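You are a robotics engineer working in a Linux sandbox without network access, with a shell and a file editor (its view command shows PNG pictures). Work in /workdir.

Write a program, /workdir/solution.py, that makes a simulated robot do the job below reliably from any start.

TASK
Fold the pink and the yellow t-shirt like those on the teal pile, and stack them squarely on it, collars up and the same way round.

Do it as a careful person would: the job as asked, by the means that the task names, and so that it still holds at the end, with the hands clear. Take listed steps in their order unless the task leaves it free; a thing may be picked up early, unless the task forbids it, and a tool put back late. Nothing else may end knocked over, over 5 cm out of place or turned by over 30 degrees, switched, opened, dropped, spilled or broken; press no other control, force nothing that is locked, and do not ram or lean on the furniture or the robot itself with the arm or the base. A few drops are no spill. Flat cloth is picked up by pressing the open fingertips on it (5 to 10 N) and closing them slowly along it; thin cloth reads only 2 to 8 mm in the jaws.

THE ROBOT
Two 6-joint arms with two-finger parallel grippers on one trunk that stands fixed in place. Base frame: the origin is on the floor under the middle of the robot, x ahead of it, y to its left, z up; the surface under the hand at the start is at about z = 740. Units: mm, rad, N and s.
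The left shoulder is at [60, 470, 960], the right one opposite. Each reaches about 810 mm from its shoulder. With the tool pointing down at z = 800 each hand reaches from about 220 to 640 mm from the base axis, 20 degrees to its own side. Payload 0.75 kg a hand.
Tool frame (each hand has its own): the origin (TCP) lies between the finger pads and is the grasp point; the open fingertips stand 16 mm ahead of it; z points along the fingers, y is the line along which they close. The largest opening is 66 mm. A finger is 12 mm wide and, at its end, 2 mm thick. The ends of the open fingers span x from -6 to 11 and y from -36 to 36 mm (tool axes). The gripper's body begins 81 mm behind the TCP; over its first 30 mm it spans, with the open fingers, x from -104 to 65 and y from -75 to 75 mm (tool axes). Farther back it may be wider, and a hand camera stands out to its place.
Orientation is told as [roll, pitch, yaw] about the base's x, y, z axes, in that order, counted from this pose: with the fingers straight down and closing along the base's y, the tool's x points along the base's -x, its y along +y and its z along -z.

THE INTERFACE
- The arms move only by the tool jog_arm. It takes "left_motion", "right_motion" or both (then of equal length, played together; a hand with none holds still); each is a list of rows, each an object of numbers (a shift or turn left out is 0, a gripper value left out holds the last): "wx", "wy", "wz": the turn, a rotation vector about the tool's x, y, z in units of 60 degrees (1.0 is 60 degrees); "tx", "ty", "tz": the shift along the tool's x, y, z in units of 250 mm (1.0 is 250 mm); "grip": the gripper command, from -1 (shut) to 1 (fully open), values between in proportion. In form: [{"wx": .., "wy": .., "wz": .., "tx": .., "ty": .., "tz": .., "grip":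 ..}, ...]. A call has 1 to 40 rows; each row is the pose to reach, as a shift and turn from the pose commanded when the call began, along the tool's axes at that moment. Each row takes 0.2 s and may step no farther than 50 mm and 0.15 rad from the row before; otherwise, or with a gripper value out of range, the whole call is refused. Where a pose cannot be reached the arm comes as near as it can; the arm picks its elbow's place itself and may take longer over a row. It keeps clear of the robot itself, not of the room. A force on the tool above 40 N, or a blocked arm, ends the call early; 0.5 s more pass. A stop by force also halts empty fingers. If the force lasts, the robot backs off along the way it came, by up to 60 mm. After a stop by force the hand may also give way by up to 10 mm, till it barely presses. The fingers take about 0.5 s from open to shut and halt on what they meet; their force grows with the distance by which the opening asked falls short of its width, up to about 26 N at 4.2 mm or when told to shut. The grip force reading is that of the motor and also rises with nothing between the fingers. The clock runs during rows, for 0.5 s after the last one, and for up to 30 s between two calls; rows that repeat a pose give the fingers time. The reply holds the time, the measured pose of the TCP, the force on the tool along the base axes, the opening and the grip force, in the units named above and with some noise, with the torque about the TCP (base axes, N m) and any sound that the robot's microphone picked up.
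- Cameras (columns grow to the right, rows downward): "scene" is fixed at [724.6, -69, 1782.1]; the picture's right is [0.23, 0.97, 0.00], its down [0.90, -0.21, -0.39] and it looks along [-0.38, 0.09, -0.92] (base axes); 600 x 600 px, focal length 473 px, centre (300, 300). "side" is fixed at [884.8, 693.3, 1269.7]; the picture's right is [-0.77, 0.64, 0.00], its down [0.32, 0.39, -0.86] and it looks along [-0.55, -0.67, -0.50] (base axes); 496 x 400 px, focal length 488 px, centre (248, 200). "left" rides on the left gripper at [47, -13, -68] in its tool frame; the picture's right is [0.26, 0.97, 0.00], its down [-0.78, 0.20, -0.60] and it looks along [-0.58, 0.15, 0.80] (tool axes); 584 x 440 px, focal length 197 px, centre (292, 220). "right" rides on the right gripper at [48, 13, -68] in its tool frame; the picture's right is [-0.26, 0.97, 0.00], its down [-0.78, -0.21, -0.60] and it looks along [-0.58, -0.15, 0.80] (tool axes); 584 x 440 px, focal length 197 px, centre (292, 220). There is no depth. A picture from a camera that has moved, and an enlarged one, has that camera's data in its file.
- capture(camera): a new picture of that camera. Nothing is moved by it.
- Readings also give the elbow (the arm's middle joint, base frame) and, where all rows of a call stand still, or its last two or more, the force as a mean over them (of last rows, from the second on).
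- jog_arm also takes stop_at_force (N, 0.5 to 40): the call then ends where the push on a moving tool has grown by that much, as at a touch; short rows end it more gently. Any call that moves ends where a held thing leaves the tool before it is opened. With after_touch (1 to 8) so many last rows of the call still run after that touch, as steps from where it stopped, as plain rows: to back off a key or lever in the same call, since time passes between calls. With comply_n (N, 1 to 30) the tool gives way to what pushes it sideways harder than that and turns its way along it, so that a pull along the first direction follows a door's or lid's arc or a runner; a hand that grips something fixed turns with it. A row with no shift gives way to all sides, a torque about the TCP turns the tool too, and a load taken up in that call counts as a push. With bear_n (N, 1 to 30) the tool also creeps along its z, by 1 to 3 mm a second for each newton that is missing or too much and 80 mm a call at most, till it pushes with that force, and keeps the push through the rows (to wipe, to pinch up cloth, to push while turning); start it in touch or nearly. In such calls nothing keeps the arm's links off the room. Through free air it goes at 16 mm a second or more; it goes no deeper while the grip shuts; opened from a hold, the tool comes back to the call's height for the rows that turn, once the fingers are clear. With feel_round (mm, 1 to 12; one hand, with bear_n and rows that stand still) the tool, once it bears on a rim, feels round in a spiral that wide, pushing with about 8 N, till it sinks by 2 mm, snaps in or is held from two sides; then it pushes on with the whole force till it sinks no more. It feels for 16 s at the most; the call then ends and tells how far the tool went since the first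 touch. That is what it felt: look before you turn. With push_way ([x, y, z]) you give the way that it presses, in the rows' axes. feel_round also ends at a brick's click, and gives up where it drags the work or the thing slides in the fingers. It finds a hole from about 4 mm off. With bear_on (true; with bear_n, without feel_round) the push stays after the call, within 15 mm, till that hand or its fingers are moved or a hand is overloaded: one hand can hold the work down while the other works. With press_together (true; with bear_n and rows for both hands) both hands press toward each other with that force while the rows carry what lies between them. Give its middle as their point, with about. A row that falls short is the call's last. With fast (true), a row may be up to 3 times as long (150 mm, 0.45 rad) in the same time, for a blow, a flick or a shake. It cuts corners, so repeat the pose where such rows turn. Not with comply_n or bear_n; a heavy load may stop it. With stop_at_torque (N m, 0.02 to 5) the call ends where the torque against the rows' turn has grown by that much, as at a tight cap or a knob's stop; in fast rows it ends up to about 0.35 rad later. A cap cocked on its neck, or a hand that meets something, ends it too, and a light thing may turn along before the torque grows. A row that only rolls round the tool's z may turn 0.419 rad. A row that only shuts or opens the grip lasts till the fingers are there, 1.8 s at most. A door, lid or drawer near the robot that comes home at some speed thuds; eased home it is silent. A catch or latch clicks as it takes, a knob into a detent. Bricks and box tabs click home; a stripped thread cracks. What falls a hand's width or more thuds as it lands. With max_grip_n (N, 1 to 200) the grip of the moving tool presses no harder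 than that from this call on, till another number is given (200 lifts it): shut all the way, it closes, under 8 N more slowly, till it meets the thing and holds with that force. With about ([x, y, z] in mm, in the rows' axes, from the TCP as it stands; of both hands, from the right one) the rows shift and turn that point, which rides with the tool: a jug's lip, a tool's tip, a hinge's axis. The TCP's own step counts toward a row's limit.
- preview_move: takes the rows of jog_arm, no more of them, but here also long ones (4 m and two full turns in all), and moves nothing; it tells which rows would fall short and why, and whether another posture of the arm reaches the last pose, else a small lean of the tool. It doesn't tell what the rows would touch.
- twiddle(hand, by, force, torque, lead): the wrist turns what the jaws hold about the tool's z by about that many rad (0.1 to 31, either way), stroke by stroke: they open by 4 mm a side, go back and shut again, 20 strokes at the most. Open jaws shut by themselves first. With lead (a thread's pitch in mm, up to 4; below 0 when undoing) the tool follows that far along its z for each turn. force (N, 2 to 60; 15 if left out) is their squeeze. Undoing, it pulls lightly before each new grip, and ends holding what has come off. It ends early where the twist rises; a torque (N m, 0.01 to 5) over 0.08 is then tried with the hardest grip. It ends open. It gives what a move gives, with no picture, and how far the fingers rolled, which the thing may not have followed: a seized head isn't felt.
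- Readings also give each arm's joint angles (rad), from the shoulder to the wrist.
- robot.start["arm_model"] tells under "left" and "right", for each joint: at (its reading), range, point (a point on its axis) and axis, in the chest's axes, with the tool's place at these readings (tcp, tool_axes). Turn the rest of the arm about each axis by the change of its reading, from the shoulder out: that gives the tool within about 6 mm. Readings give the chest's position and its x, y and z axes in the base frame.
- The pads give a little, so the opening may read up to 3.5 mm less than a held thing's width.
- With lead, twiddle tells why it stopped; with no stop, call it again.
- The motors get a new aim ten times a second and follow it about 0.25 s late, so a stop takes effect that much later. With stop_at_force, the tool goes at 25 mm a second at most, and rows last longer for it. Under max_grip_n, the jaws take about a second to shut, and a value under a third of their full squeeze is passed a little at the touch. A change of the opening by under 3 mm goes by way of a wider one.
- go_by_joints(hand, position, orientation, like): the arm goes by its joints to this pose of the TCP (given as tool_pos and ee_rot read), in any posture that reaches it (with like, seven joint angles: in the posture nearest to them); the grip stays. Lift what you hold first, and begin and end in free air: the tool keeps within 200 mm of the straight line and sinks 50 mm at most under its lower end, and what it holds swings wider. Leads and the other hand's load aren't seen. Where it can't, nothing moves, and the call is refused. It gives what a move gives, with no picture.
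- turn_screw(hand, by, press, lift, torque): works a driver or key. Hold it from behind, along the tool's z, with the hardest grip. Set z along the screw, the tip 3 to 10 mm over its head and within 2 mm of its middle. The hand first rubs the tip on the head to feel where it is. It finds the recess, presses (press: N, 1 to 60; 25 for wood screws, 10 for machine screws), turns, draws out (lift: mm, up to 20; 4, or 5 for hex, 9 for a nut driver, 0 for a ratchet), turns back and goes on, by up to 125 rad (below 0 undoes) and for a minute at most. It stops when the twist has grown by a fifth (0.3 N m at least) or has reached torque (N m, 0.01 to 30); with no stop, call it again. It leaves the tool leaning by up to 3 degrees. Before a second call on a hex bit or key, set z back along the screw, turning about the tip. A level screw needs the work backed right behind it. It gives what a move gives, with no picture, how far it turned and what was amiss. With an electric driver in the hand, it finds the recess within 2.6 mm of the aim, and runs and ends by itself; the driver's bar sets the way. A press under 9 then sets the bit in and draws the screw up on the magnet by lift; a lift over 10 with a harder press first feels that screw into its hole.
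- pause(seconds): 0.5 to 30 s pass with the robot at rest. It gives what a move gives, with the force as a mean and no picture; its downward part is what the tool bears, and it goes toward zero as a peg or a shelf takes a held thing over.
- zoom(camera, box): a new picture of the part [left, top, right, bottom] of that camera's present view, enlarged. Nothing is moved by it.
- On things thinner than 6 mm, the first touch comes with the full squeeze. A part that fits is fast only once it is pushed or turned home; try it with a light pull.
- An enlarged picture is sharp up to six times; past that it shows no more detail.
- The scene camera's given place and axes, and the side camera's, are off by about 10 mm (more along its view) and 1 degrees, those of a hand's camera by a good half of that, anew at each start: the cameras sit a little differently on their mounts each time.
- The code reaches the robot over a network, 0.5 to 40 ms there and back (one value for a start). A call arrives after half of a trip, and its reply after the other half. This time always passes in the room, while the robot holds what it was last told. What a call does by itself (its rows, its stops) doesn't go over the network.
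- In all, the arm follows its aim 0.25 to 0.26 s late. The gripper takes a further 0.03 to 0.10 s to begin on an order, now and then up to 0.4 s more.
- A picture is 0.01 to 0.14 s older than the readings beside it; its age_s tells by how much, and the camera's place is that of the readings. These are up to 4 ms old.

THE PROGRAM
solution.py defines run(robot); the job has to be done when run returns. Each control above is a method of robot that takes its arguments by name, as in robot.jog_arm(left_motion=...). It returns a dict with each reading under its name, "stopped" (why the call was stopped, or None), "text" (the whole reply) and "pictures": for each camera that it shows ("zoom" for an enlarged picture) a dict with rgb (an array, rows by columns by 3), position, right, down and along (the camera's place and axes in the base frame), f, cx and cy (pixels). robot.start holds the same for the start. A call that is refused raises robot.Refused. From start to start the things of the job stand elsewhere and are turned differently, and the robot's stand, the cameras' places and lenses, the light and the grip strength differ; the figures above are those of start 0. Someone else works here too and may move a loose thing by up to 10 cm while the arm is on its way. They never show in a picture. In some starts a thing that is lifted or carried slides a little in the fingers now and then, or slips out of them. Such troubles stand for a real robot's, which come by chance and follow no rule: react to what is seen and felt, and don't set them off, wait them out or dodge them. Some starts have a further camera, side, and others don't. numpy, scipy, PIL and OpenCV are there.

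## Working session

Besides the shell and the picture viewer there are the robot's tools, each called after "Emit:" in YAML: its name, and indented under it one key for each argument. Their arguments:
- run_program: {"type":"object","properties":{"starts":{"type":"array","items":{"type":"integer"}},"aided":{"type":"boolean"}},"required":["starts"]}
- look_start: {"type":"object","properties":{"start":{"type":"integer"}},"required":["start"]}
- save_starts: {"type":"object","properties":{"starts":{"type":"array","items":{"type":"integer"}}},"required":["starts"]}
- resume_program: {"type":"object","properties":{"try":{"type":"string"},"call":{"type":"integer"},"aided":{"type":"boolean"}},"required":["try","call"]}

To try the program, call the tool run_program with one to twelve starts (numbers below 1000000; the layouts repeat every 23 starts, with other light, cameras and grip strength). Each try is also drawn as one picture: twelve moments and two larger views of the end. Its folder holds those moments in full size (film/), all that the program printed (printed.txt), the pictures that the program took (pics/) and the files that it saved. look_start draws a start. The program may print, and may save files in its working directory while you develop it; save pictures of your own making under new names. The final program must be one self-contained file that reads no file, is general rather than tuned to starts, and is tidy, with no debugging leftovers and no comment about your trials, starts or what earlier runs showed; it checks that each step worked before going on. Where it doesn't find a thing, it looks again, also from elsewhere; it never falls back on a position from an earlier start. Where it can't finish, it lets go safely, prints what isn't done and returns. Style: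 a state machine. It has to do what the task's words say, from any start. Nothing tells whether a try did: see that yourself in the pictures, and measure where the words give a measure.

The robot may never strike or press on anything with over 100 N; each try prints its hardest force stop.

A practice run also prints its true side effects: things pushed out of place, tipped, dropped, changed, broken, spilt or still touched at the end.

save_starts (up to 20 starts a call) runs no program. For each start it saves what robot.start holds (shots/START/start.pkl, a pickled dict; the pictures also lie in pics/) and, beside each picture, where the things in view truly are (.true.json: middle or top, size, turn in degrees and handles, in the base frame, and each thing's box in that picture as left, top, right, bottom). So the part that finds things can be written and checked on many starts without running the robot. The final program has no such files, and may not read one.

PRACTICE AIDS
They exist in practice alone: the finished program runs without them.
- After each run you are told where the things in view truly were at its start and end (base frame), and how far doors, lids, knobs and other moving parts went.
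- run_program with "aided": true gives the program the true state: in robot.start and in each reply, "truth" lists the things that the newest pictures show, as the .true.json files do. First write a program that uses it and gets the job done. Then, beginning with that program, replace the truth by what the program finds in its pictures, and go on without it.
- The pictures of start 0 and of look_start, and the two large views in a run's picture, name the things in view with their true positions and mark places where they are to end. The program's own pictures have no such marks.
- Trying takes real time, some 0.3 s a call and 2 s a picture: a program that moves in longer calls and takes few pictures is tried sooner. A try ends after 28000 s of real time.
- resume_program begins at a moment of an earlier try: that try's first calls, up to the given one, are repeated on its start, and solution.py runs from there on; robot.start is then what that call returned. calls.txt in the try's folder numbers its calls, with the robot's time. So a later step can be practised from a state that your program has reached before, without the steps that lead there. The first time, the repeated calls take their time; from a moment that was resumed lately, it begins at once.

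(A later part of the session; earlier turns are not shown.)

View /workdir/view/t.png

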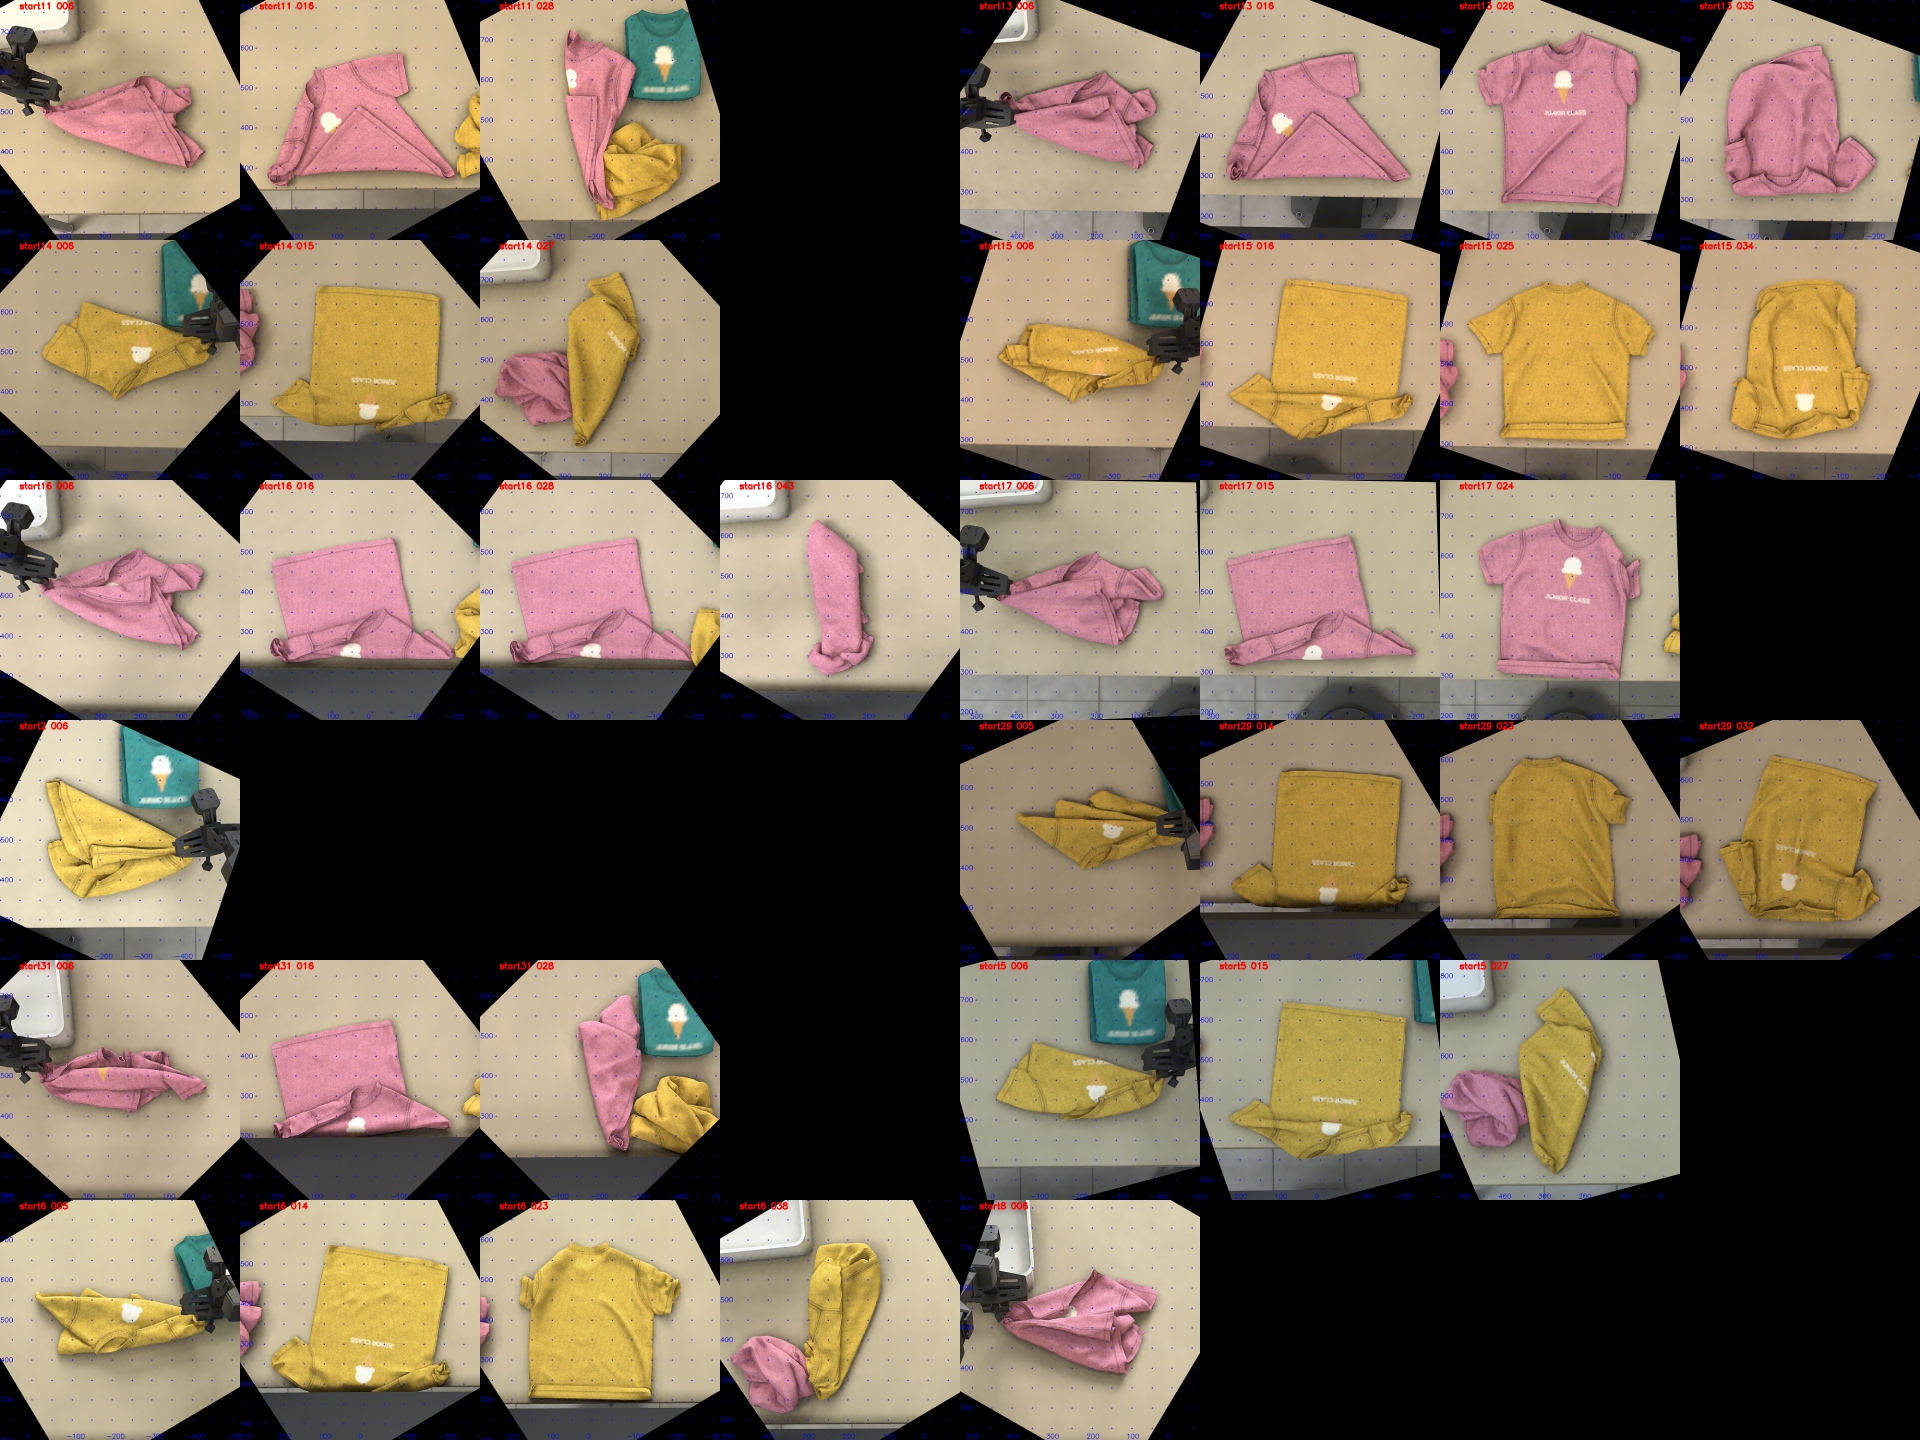

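```bash
cd /workdir && cat dev/lib.py && ls runs | tail -20
```

```text
import time
import numpy as np, cv2
from scipy.spatial.transform import Rotation as Rot, Slerp
np.set_printoptions(precision=1, suppress=True, linewidth=200)
R0 = np.diag([-1., 1., -1.])
HANDS = ('left', 'right')
SH = {'left': np.array([60., 470., 960.]), 'right': np.array([60., -470., 960.])}
TZ = 740.
def V(*a): return np.array(a, float)
def unit(v): return np.asarray(v, float) / (np.linalg.norm(v) + 1e-12)
def frame(z, y):
    z = unit(z); y = unit(np.asarray(y, float) - z * np.dot(y, z))
    return np.stack([np.cross(y, z), y, z], 1)
def ori(head, tilt, roll=0.):
    """fingers lean by tilt toward heading head; roll about the fingers (deg)"""
    return Rot.from_euler('z', head, degrees=True).as_matrix() @ Rot.from_euler('y', -tilt, degrees=True).as_matrix() @ Rot.from_euler('z', roll, degrees=True).as_matrix() @ R0
def heading(h, p):
    return np.degrees(np.arctan2(p[1] - SH[h][1], p[0] - SH[h][0]))
def proj(p, P):
    d = np.asarray(P, float) - p['position']; z = d @ p['along']
    return np.stack([p['cx'] + p['f'] * (d @ p['right']) / z, p['cy'] + p['f'] * (d @ p['down']) / z], -1)
def ray(p, uv):
    uv = np.asarray(uv, float)
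    return p['along'] + ((uv[..., :1] - p['cx']) * p['right'] + (uv[..., 1:] - p['cy']) * p['down']) / p['f']
def unproj(p, uv, z):
    r = ray(p, uv)
    return p['position'] + r * ((z - p['position'][2]) / r[..., 2:])
def log(*a):
    with open('log.txt', 'a') as f: print(*a, file=f)
class Bot:
    def __init__(s, robot):
        s.r = robot; s.last = robot.start; s.t0 = time.time()
        if 'left_tool_pos' not in s.last: s.last = robot.pause(seconds=0.5)
        s.cmd = {h: s.meas(h) for h in HANDS}; s.hist = []
        if s.last['t'] > 1:
            import glob, pickle
            best = (8, None)
            for f in glob.glob('/workdir/runs/*/cmd.pkl'):
                for t, m, c in pickle.load(open(f, 'rb')):
                    d = abs(t - s.last['t']) + sum(np.linalg.norm(m[h] - s.cmd[h][0]) for h in HANDS) / 10
                    if d < best[0]: best = (d, c)
            log('resync', best[0])
            if best[1]: s.cmd = best[1]
            else:
                for h in HANDS: s.last = robot.go_by_joints(hand=h, position=s.last[h + '_tool_pos'], orientation=s.last[h + '_ee_rot'])
            s.report('sync')
        s.cams = dict(robot.start.get('pictures', {})); s.cams.pop('zoom', 0); s.truth = robot.start.get('truth')
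    def meas(s, h):
        return V(*s.last[h + '_tool_pos']), Rot.from_euler('xyz', s.last[h + '_ee_rot']).as_matrix() @ R0
    def report(s, tag, hands=HANDS):
        L = s.last
        o = f"[{time.time()-s.t0:.0f}|{L['t']}] {tag}"
        for h in hands:
            p, R = s.meas(h)
            o += f" {h[0]}:{p} e{p - s.cmd[h][0]} a{np.degrees(Rot.from_matrix(R @ s.cmd[h][1].T).magnitude()):.1f} F{V(*L[h+'_contact_force'])} w{L[h+'_gripper_width']} q{L[h+'_joint angles'][4:]}"
        ex = [l for l in L['text'].split('\n') if not l.startswith(('t:', 'left_', 'right_', 'chest')) and 'joints allow' not in l]
        log(o, L['stopped'] or '', ex or '')
    def play(s, paths, tag='', **kw):
        """paths: hand -> list of (p, R, grip or None)"""
        n = max(len(v) for v in paths.values())
        for i in range(0, n, 40):
            args = {}
            for h, path in paths.items():
                path = (path + [path[-1]] * n)[:n][i:i + 40]
                p0, Rc = s.cmd[h]; rows = []
                for p, R, g in path:
                    t = Rc.T @ (p - p0) / 250; w = Rot.from_matrix(Rc.T @ R).as_rotvec() / (np.pi / 3)
                    row = dict(zip(('tx', 'ty', 'tz', 'wx', 'wy', 'wz'), map(float, (*t, *w))))
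                    if g is not None: row['grip'] = float(g)
                    rows.append(row)
                args[h + '_motion'] = rows
                s.cmd[h] = (np.array(path[-1][0], float), path[-1][1])
            s.last = s.r.jog_arm(**args, **kw)
            s.report(tag + f'({len(rows)})', list(paths))
            import pickle; s.hist.append((s.last['t'], {h: s.meas(h)[0] for h in HANDS}, dict(s.cmd))); pickle.dump(s.hist, open('cmd.pkl', 'wb'))
            if s.last['stopped'] or 'out of reach' in s.last['text']:
                for h in (HANDS if s.last['stopped'] else paths): s.cmd[h] = s.meas(h)
                return False
        return True
    def path(s, goals_list, step, turn):
        hands = sorted({h for g in goals_list for h in g if h in HANDS})
        cur = {h: s.cmd[h] for h in hands}; out = {h: [] for h in hands}
        for g in goals_list:
            u = np.linspace(0, 1, 41); P = {}; Q = {}; G = {}; cost = np.full(40, 1e-6)
            for h in hands:
                a = tuple(g.get(h, ())) + (None,) * 3
                p1 = cur[h][0] if a[0] is None else V(*a[0])
                R1 = lean(h, p1, cur[h][1] if a[1] is None else a[1])
                P[h] = cur[h][0] + u[:, None] * (p1 - cur[h][0]); G[h] = a[2]
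                Rs = Slerp([0, 1], Rot.from_matrix([cur[h][1], R1]))(u).as_matrix()
                Q[h] = Rot.from_matrix([Rs[0]] + [lean(h, p, R) for p, R in zip(P[h][1:], Rs[1:])])
                cost = np.maximum(cost, np.maximum(np.linalg.norm(p1 - cur[h][0]) / 40 / g.get('step', step), (Q[h][1:] * Q[h][:-1].inv()).magnitude() / g.get('turn', turn)))
            c = np.r_[0, np.cumsum(cost)]; n = int(max(g.get('n', 1), np.ceil(c[-1])))
            t = np.clip(np.interp(np.arange(1, n + 1) / n * c[-1], c, u), 0, 1)
            for h in hands:
                Rs = Slerp(u, Q[h])(t).as_matrix()
                out[h] += [(P[h][0] + k * (P[h][-1] - P[h][0]), R, G[h]) for k, R in zip(t, Rs)]
                cur[h] = out[h][-1][:2]
        return out
    def go(s, *goals, tag='', step=70., turn=.28, **kw):
        return s.play(s.path(goals, step, turn), tag, fast=True, **kw)
    def grip(s, hands, vals, tag='grip', **kw):
        return s.play({h: [(s.cmd[h][0] + V(0, 0, .6 * (i % 2)-.6), s.cmd[h][1], g) for i, g in enumerate(vals)] for h in hands}, tag, **kw)
    def cap(s, cam):
        r = s.r.capture(camera=cam); s.truth = r.get('truth'); s.cams[cam] = r['pictures'][cam]
        return s.cams[cam]
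    def zoom_at(s, cam, P, size):
        if cam not in s.cams or cam in HANDS: s.cap(cam)
        p = s.cams[cam]; u, v = proj(p, P); H, W = p['rgb'].shape[:2]
        r = min(size / 2 * p['f'] / np.linalg.norm(P - p['position']), H / 2); rx = r * W / H
        u = np.clip(u, rx, W - rx); v = np.clip(v, r, H - r)
        r = s.r.zoom(camera=cam, box=[int(u - rx), int(v - r), int(u + rx), int(v + r)]); s.truth = r.get('truth')
        return r['pictures']['zoom']
    def tr(s, name):
        for t in s.truth or []:
            if t['name'].startswith(name):
                log('   TRUE', {k: t.get(k) for k in ('centre', 'own_corners', 'neck', 'lies_open', 'top_z')}); return t
UP, FORE, HAND, BEND = 305.9, 300., 200., 0.1974
def ik(h, p, R):
    """joint angles (waist, shoulder, elbow, forearm roll, wrist, tool roll) with |forearm roll| <= 90 deg, or None"""
    w = np.asarray(p, float) - R[:, 2] * HAND - SH[h]
    d = np.linalg.norm(w)
    if d > UP + FORE - 3: return None
    q1 = np.arctan2(w[1], w[0]); aim = np.arctan2(np.hypot(w[0], w[1]), w[2])
    q2 = aim - np.arccos((UP**2 + d * d - FORE**2) / (2 * UP * d)) - BEND
    fa = aim + np.arccos((FORE**2 + d * d - UP**2) / (2 * FORE * d))
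    F = Rot.from_euler('ZY', [q1, fa]).as_matrix()
    a, b, c = Rot.from_matrix(F.T @ R).as_euler('ZYZ')
    if abs(a) > np.pi / 2: a, b, c = a - np.sign(a) * np.pi, -b, c - np.sign(c) * np.pi
    if q2 > 1.21 or fa - q2 > 3.05 or not -1.8 < b < 2.17: return None
    return V(q1, q2, fa - q2, a, b, c)
def rad(h, p, tilt, roll=0., off=0.):
    return V(*p), ori(heading(h, p) + off, tilt, roll)

def reachable(h, p, z, slack=0.):
    w = np.asarray(p, float) - z * HAND - SH[h]
    r = np.hypot(w[..., 0], w[..., 1]) + slack; d = np.hypot(r, w[..., 2])
    aim = np.arctan2(r, w[..., 2])
    q2 = aim - np.arccos(np.clip((UP**2 + d * d - FORE**2) / (2 * UP * d), -1, 1)) - BEND
    fa = aim + np.arccos(np.clip((FORE**2 + d * d - UP**2) / (2 * FORE * d), -1, 1))
    zr = (z[..., 0] * w[..., 0] + z[..., 1] * w[..., 1]) / r
    return (d < 597) & (q2 < 1.2) & (zr * np.cos(fa) - z[..., 2] * np.sin(fa) > .17)
LEANS = np.radians(sorted(np.arange(-90, 110, .5), key=abs))
def lean(h, p, R):
    o = unit(V(*(p - SH[h])[:2], 0))
    rots = Rot.from_rotvec(LEANS[:, None] * V(o[1], -o[0], 0))
    ok = np.flatnonzero(reachable(h, p, rots.apply(R[:, 2])))
    if not len(ok): log('UNREACHABLE', h, p); return R
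    return rots[int(ok[0])].as_matrix() @ R
def pinch_ori(h, P, yaw=None, z=TZ):
    """least tilt that reaches P; yaw: closing direction (deg)"""
    for tilt in range(0, 53, 2):
        hd = heading(h, P)
        if yaw is not None:
            off = (yaw - 90 - hd + 90) % 180 - 90
            lim = np.interp(tilt, [0, 20, 35, 46], [90, 60, 40, 0])
            hd += np.clip(off, -lim, lim)
        R = ori(hd, tilt)
        tcp = V(P[0], P[1], z) - R[:, 2] * 16
        if reachable(h, tcp, R[:, 2], 3): return tcp, R
def pinch(b, pts, press=3., rows=4, opening=1):
    g = {h: pinch_ori(h, *a) for h, a in pts.items()}
    b.go({h: (p + V(0, 0, 80), R, opening) for h, (p, R) in g.items()}, {**{h: (p + V(0, 0, 14), R) for h, (p, R) in g.items()}, 'n': 2}, {**{h: (p - V(0, 0, press), R) for h, (p, R) in g.items()}, 'n': 2}, tag='down')
    b.grip(list(g), list(np.linspace(opening, -1, rows + 1)[1:]) + [-1])
    return g
def at(h, x, y, z, g=None, tilt=0, roll=0):
    return {h: (V(x, y, z), ori(heading(h, (x, y)), tilt, roll), g)}
def both(x, w, z, y=0, g=None, tilt=0, **kw):
    return {**at('left', x, y + w, z, g, tilt), **at('right', x, y - w, z, g, tilt), **kw}
PARK = {**at('left', 200, 760, 1050, 1), **at('right', 200, -760, 1050, 1)}
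def pp(b, moves, opening=0.1, lift=40, press=2., tag='pp', step=45., ncl=4):
    """moves: hand -> (from, to[, yaw]) in one call"""
    g = {h: pinch_ori(h, m[0], *m[2:]) for h, m in moves.items()}
    e = {h: pinch_ori(h, m[1], *m[2:]) for h, m in moves.items()}
    Z = lambda d, z, gr=None, **k: {**{h: (p + V(0, 0, z), R, gr) for h, (p, R) in d.items()}, **k}
    b.go(Z(g, 70, opening), Z(g, 14, n=2), Z(g, -press, n=2), Z(g, -press - 1, -1, n=ncl), Z(g, lift, n=2), Z(e, lift, step=step), Z(e, 8, n=2), Z(e, 9, -.3, n=2), Z(e, 70, -.3), tag=tag)

def chroma(rgb):
    f = np.log(cv2.GaussianBlur(rgb, (3, 3), .8).astype(np.float32) + 4)
    return np.stack([f[..., 0] - f[..., 1], f[..., 1] - f[..., 2]], -1)
def table_tone(p):
    X, Y = np.meshgrid(np.arange(500, 750, 10), np.arange(-150, 150, 10))
    uv = proj(p, np.stack([X, Y, X * 0 + TZ], -1)).reshape(-1, 2).astype(int).clip(0, 599)
    px = p['rgb'][uv[:, 1], uv[:, 0]]; ok = px[:, 1] > .8 * np.percentile(px[:, 1], 90)
    return np.median(chroma(p['rgb'])[uv[:, 1], uv[:, 0]][ok], 0)
def mask_of(p, tone, name):
    c = chroma(p['rgb']) - tone; a, b = c[..., 0], c[..., 1]
    m = {'yellow': (b > .28) & (a > -.15), 'pink': (a - b > .3) & (a > .08) & (b < .05), 'teal': a < -.4}[name] & (p['rgb'].max(-1) > 45)
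    return cv2.morphologyEx(m.astype(np.uint8), cv2.MORPH_OPEN, np.ones((3, 3), np.uint8))
def outline(p, tone, name, z=745):
    cs, _ = cv2.findContours(mask_of(p, tone, name), cv2.RETR_EXTERNAL, cv2.CHAIN_APPROX_NONE)
    return unproj(p, max(cs, key=cv2.contourArea)[:, 0].astype(float), z)[:, :2]
def look(b, name):
    p = b.cap('scene'); o = outline(p, b.tone, name)
    c = (o.min(0) + o.max(0)) / 2
    z = b.zoom_at('scene', V(*c, 745), 620); t = b.tr(name)
    return outline(z, b.tone, name), t
def tip_in(o, q, depth=14):
    """point just inside the outline at its point q"""
    near = o[np.linalg.norm(o - q, axis=1) < 45]
    return q + unit(near.mean(0) - q + .02 * (o.mean(0) - q)) * depth
def Z(d, z, gr=None, **k): return {**{h: (p + V(0, 0, z), R, gr) for h, (p, R) in d.items()}, **k}
def Rz(deg): return Rot.from_euler('z', deg, degrees=True).as_matrix()
def grasp(b, pts, opening=.2, press=2.):
    g = {h: pinch_ori(h, *a) for h, a in pts.items()}
    b.go(Z(g, 80, opening, step=110, turn=.4), Z(g, 14, n=2), Z(g, -press, n=2), Z(g, -press - 1, -1, n=3), tag='grasp')
    return g
def hold(x, w, z, y=0, g=None, tilt=0, **kw):
    return {**{h: (V(x, y + s * w, z), ori(-s * 25, tilt), g) for h, s in zip(HANDS, (1, -1))}, **kw}
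def stretch(b, x, z, wmax=240):
    w = max(105, np.linalg.norm(b.cmd['left'][0] - b.cmd['right'][0]) / 2 + 5)
    first = True
    while True:
        b.go(*([hold(x, w, z), {'n': 1}] if first else [hold(x, w, z, n=2)]), tag='stretch'); first = False
        m = np.linalg.norm(b.meas('left')[0] - b.meas('right')[0]) / 2
        if w - m > 11 or w > wmax: return m
        w = m + 28
def far_x(w, z):
    return max(x for x in range(400, 860, 5) if any(reachable('left', V(x, w, z), ori(heading('left', (x, w)), t)[:, 2], 2) for t in range(40, 86, 5)))
def lay(b, w, L, xend, release=True):
    z = TZ + L + 50; x = far_x(w, z); x2 = far_x(w, z - 50)
    b.go(hold(x - 60, w, z + 10), hold(x, w, z), {'n': 2}, hold(x2 - 15, w, z - 50), hold(max(xend + 10, x2 - L), w, 785, step=55), hold(xend, w, 768, step=50), tag='lay')
    if release: let_go(b)
def let_go(b, hands=HANDS):
    g = {h: b.cmd[h] for h in hands}
    b.go(Z(g, -2, .3, n=3), Z(g, 90, step=45), {**{h: PARK[h] for h in hands}, 'step': 120, 'turn': .4}, tag='release')
007_start17
007_start2
007_start5
007_start7
008_start2
009_start2
010_start2
011_start2
012_start11
012_start13
012_start14
012_start15
012_start16
012_start17
012_start2
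012_start29
012_start31
012_start5
012_start6
012_start8
```

```bash
cd /workdir && tail -n +$(($(wc -l < dev/lib.py)+1)) solution.py; cat dev/td.py dev/grid.py dev/tile.py dev/x.sh
```

```text
def run(robot):
    try: main(robot)
    except Exception as e:
        import traceback; log(traceback.format_exc())
def pair(b,A,B,L,xend,op=.2):
    if A[1]<B[1]: A,B=B,A
    grasp(b,{'left':(A,),'right':(B,)},op)
    w=stretch(b,560,1100); lay(b,w,L,xend)
def main(robot):
    b=Bot(robot); b.tone=table_tone(b.cams['scene']); t=b.tr('pink'); x0=t['centre'][0]
    edge=b.tr('yellow')['centre'][0]-120
    name,h,o,sg=(('pink','left','right',1),('yellow','right','left',-1))[int(x0)%2]
    t=b.tr(name)
    g=grasp(b,{h:(V(*t['own_corners'][3]),)},.7)
    p,R=g[h]
    b.go({h:(p+V(0,0,200),R),o:PARK[o]},at(h,480,sg*300,1270),at(h,480,-sg*60,1260),{'n':4},{**at(h,490,0,1180),'step':50},{**at(h,500,sg*380,790),'step':60},at(h,500,sg*420,780),tag='lay')
    O,t=look(b,name)
    q=O[np.argmax(np.linalg.norm(O-b.cmd[h][0][:2],axis=1))]
    grasp(b,{o:(tip_in(O,q),)})
    w=stretch(b,560,1100); lay(b,w,360,edge+50)
    O,t=look(b,name)
    C=[V(*c[:2]) for c in t['own_corners']]
    pts=[]
    for c in C[:2]:
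        d=unit(c-O.mean(0)); near=O[np.linalg.norm(O-c,axis=1)<40]
        pts.append(tip_in(O,near[np.argmax(near@d)],18) if len(near) else c)
    pair(b,*pts,440,edge+20)
    O,t=look(b,name)
    C=[V(*c[:2]) for c in t['own_corners']]; N=V(*t['neck'][:2]); u=unit(C[0]-C[1]); v=unit(N-(C[0]+C[1])/2)
    pts=[]
    for s in (-1,1):
        near=O[np.abs((O-(C[0]+C[1])/2)@u-s*100)<6]
        pts.append(near[np.argmax(near@v)]-v*14)
    pair(b,*pts,400,edge+70,0.)
    O,t=look(b,name)
import sys, json, cv2, numpy as np, os
sys.path.insert(0,'/workdir/dev')
from tile import tile
def load(f):
    p={k:np.array(v) for k,v in json.load(open(f[:-4]+'.json')).items()}; p['rgb']=cv2.imread(f)[...,::-1].copy(); return p
def proj(p, P):
    d = np.asarray(P, float) - p['position']; z = d @ p['along']
    return np.stack([p['cx'] + p['f'] * (d @ p['right']) / z, p['cy'] + p['f'] * (d @ p['down']) / z], -1)
def td(f,size=600,z=745,res=1.,c=None):
    p=load(f); H,W=p['rgb'].shape[:2]
    r=p['along']+((W/2-p['cx'])*p['right']+(H/2-p['cy'])*p['down'])/p['f']
    if c is None: c=p['position']+r*(z-p['position'][2])/r[2]
    x0,y0=round(c[0]/10)*10+size/2,round(c[1]/10)*10+size/2
    X,Y=np.meshgrid(np.arange(x0,x0-size,-res),np.arange(y0,y0-size,-res),indexing='ij')
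    uv=proj(p,np.stack([X,Y,X*0+z],-1)).astype(np.float32)
    im=cv2.remap(p['rgb'],uv[...,0],uv[...,1],cv2.INTER_CUBIC)[...,::-1].copy()
    for x in range(0,1200,50):
        if x%100==0: cv2.putText(im,str(x),(0,int((x0-x)/res)+4),0,.45,(255,0,0),1)
        for y in range(-900,900,50): cv2.circle(im,(int((y0-y)/res),int((x0-x)/res)),1,(255,0,0),-1)
    for y in range(-900,900,100): cv2.putText(im,str(y),(int((y0-y)/res)-12,im.shape[0]-4),0,.45,(255,0,0),1)
    cv2.putText(im,f.split('/')[-3][4:]+' '+os.path.basename(f)[:3],(40,18),0,.6,(0,0,255),2)
    return im
if __name__=='__main__':
    size=int(os.environ.get('SIZE',600)); z=float(os.environ.get('Z',745))
    tile([td(f,size,z,size/int(sys.argv[1])) if 'zoom' in f and load(f)['position'][2]>1600 else f for f in sys.argv[3:]],'/workdir/view/t.png',int(sys.argv[1]),int(sys.argv[2]))
import sys,glob,os,numpy as np
sys.path.insert(0,'/workdir/dev')
from td import *
w,n,per=int(sys.argv[1]),int(sys.argv[2]),int(sys.argv[3]); ims=[]; k0=int(os.environ.get('K0',0))
for d in sys.argv[4:]:
    fs=[f for f in sorted(glob.glob(d+'/pics/*zoom.png')) if load(f)['position'][2]>1600][k0:][:n]
    ims+=[td(f,600,745,1.2) for f in fs]+[np.zeros((w,w,3),np.uint8)]*(n-len(fs))
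tile(ims,'/workdir/view/t.png',w,n*per)
import sys, cv2, numpy as np, os
def tile(files,out,w=480,cols=4):
    ims=[]
    for f in files:
        im=cv2.imread(f) if isinstance(f,str) else f
        s=w/max(im.shape[:2]); im=cv2.resize(im,None,fx=s,fy=s,interpolation=cv2.INTER_AREA if s<1 else cv2.INTER_CUBIC)
        ims.append(im)
        if isinstance(f,str): cv2.putText(im,os.path.basename(f)[:-4],(5,18),0,.55,(0,0,255),2)
    h=max(i.shape[0] for i in ims); ww=max(i.shape[1] for i in ims)
    cols=min(cols,len(ims))
    rows=-(-len(ims)//cols)
    o=np.zeros((rows*h,cols*ww,3),np.uint8)
    for i,im in enumerate(ims):
        o[i//cols*h:i//cols*h+im.shape[0],i%cols*ww:i%cols*ww+im.shape[1]]=im
    cv2.imwrite(out,o)
if __name__=='__main__':
    tile(sys.argv[3:],'/workdir/view/t.png',int(sys.argv[1]),int(sys.argv[2]))
#!/bin/bash
cat /workdir/dev/lib.py - > /workdir/solution.py
python3 -m py_compile /workdir/solution.py
```

View /workdir/start0/pics/000_scene.png

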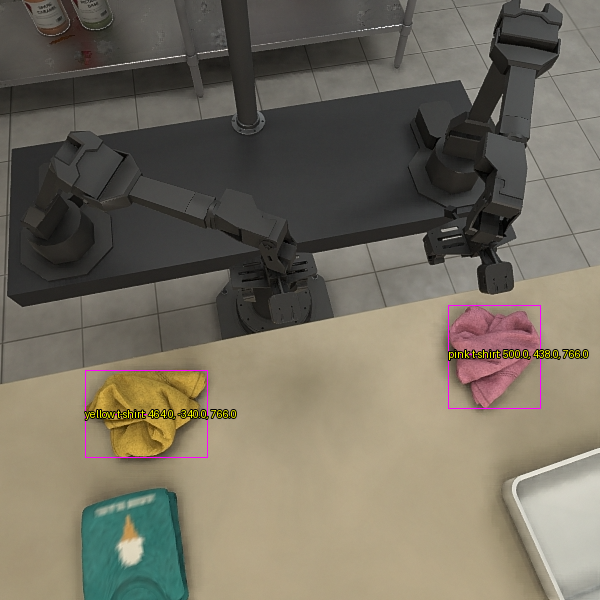

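```bash
cd /workdir && SIZE=600 python3 dev/td.py 600 2 runs/012_start15/pics/025_zoom.png runs/012_start13/pics/026_zoom.png runs/012_start17/pics/024_zoom.png runs/012_start6/pics/023_zoom.png; cat runs/012_start15/calls.txt | cut -c1-100; ls runs/012_start15 runs/012_start15/pics; cat shots/0/pics/000_scene.true.json
```

```text
1 7.5 s jog_arm
2 15.8 s jog_arm
3 15.8 s capture
4 15.9 s zoom
5 20.0 s jog_arm
6 22.3 s jog_arm
7 23.3 s jog_arm
8 24.4 s jog_arm
9 28.9 s jog_arm
10 31.9 s jog_arm
11 31.9 s capture
12 32.0 s zoom
13 36.1 s jog_arm
14 38.1 s jog_arm
15 39.0 s jog_arm
16 43.4 s jog_arm
17 46.5 s jog_arm
18 46.6 s capture
19 46.7 s zoom
20 55.3 s jog_arm
21 57.3 s jog_arm
22 58.5 s jog_arm
23 62.8 s jog_arm
24 66.1 s jog_arm
25 66.1 s capture
26 66.2 s zoom
runs/012_start15:
calls.txt
cmd.pkl
film
film.png
log.txt
pics
printed.txt
solution.py

runs/012_start15/pics:
000_left.json
000_left.png
000_right.json
000_right.png
000_scene.json
000_scene.png
000_side.json
000_side.png
005_scene.json
005_scene.png
006_zoom.json
006_zoom.png
015_scene.json
015_scene.png
016_zoom.json
016_zoom.png
024_scene.json
024_scene.png
025_zoom.json
025_zoom.png
033_scene.json
033_scene.png
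034_zoom.json
034_zoom.png
{"time_s": 0.0, "things": [{"name": "pink t-shirt", "centre": [500.0, 438.0, 766.0], "corners": [[382.0, 440.0, 745.0], [462.0, 345.0, 771.0], [622.0, 378.0, 747.0], [501.0, 552.0, 748.0]], "top_z": 813.0, "own_corners": [[518.0, 437.0, 741.0], [469.0, 482.0, 741.0], [438.0, 510.0, 745.0], [584.0, 386.0, 741.0]], "lies_open": 0.24, "neck": [467.0, 548.0, 741.0], "box": [448, 305, 540, 408]}, {"name": "yellow t-shirt", "centre": [464.0, -340.0, 766.0], "corners": [[385.0, -424.0, 748.0], [548.0, -422.0, 745.0], [554.0, -297.0, 771.0], [414.0, -214.0, 747.0]], "top_z": 813.0, "own_corners": [[450.0, -327.0, 741.0], [456.0, -393.0, 741.0], [460.0, -435.0, 745.0], [437.0, -245.0, 741.0]], "lies_open": 0.24, "neck": [413.0, -444.0, 741.0], "box": [85, 370, 207, 457]}]}
```

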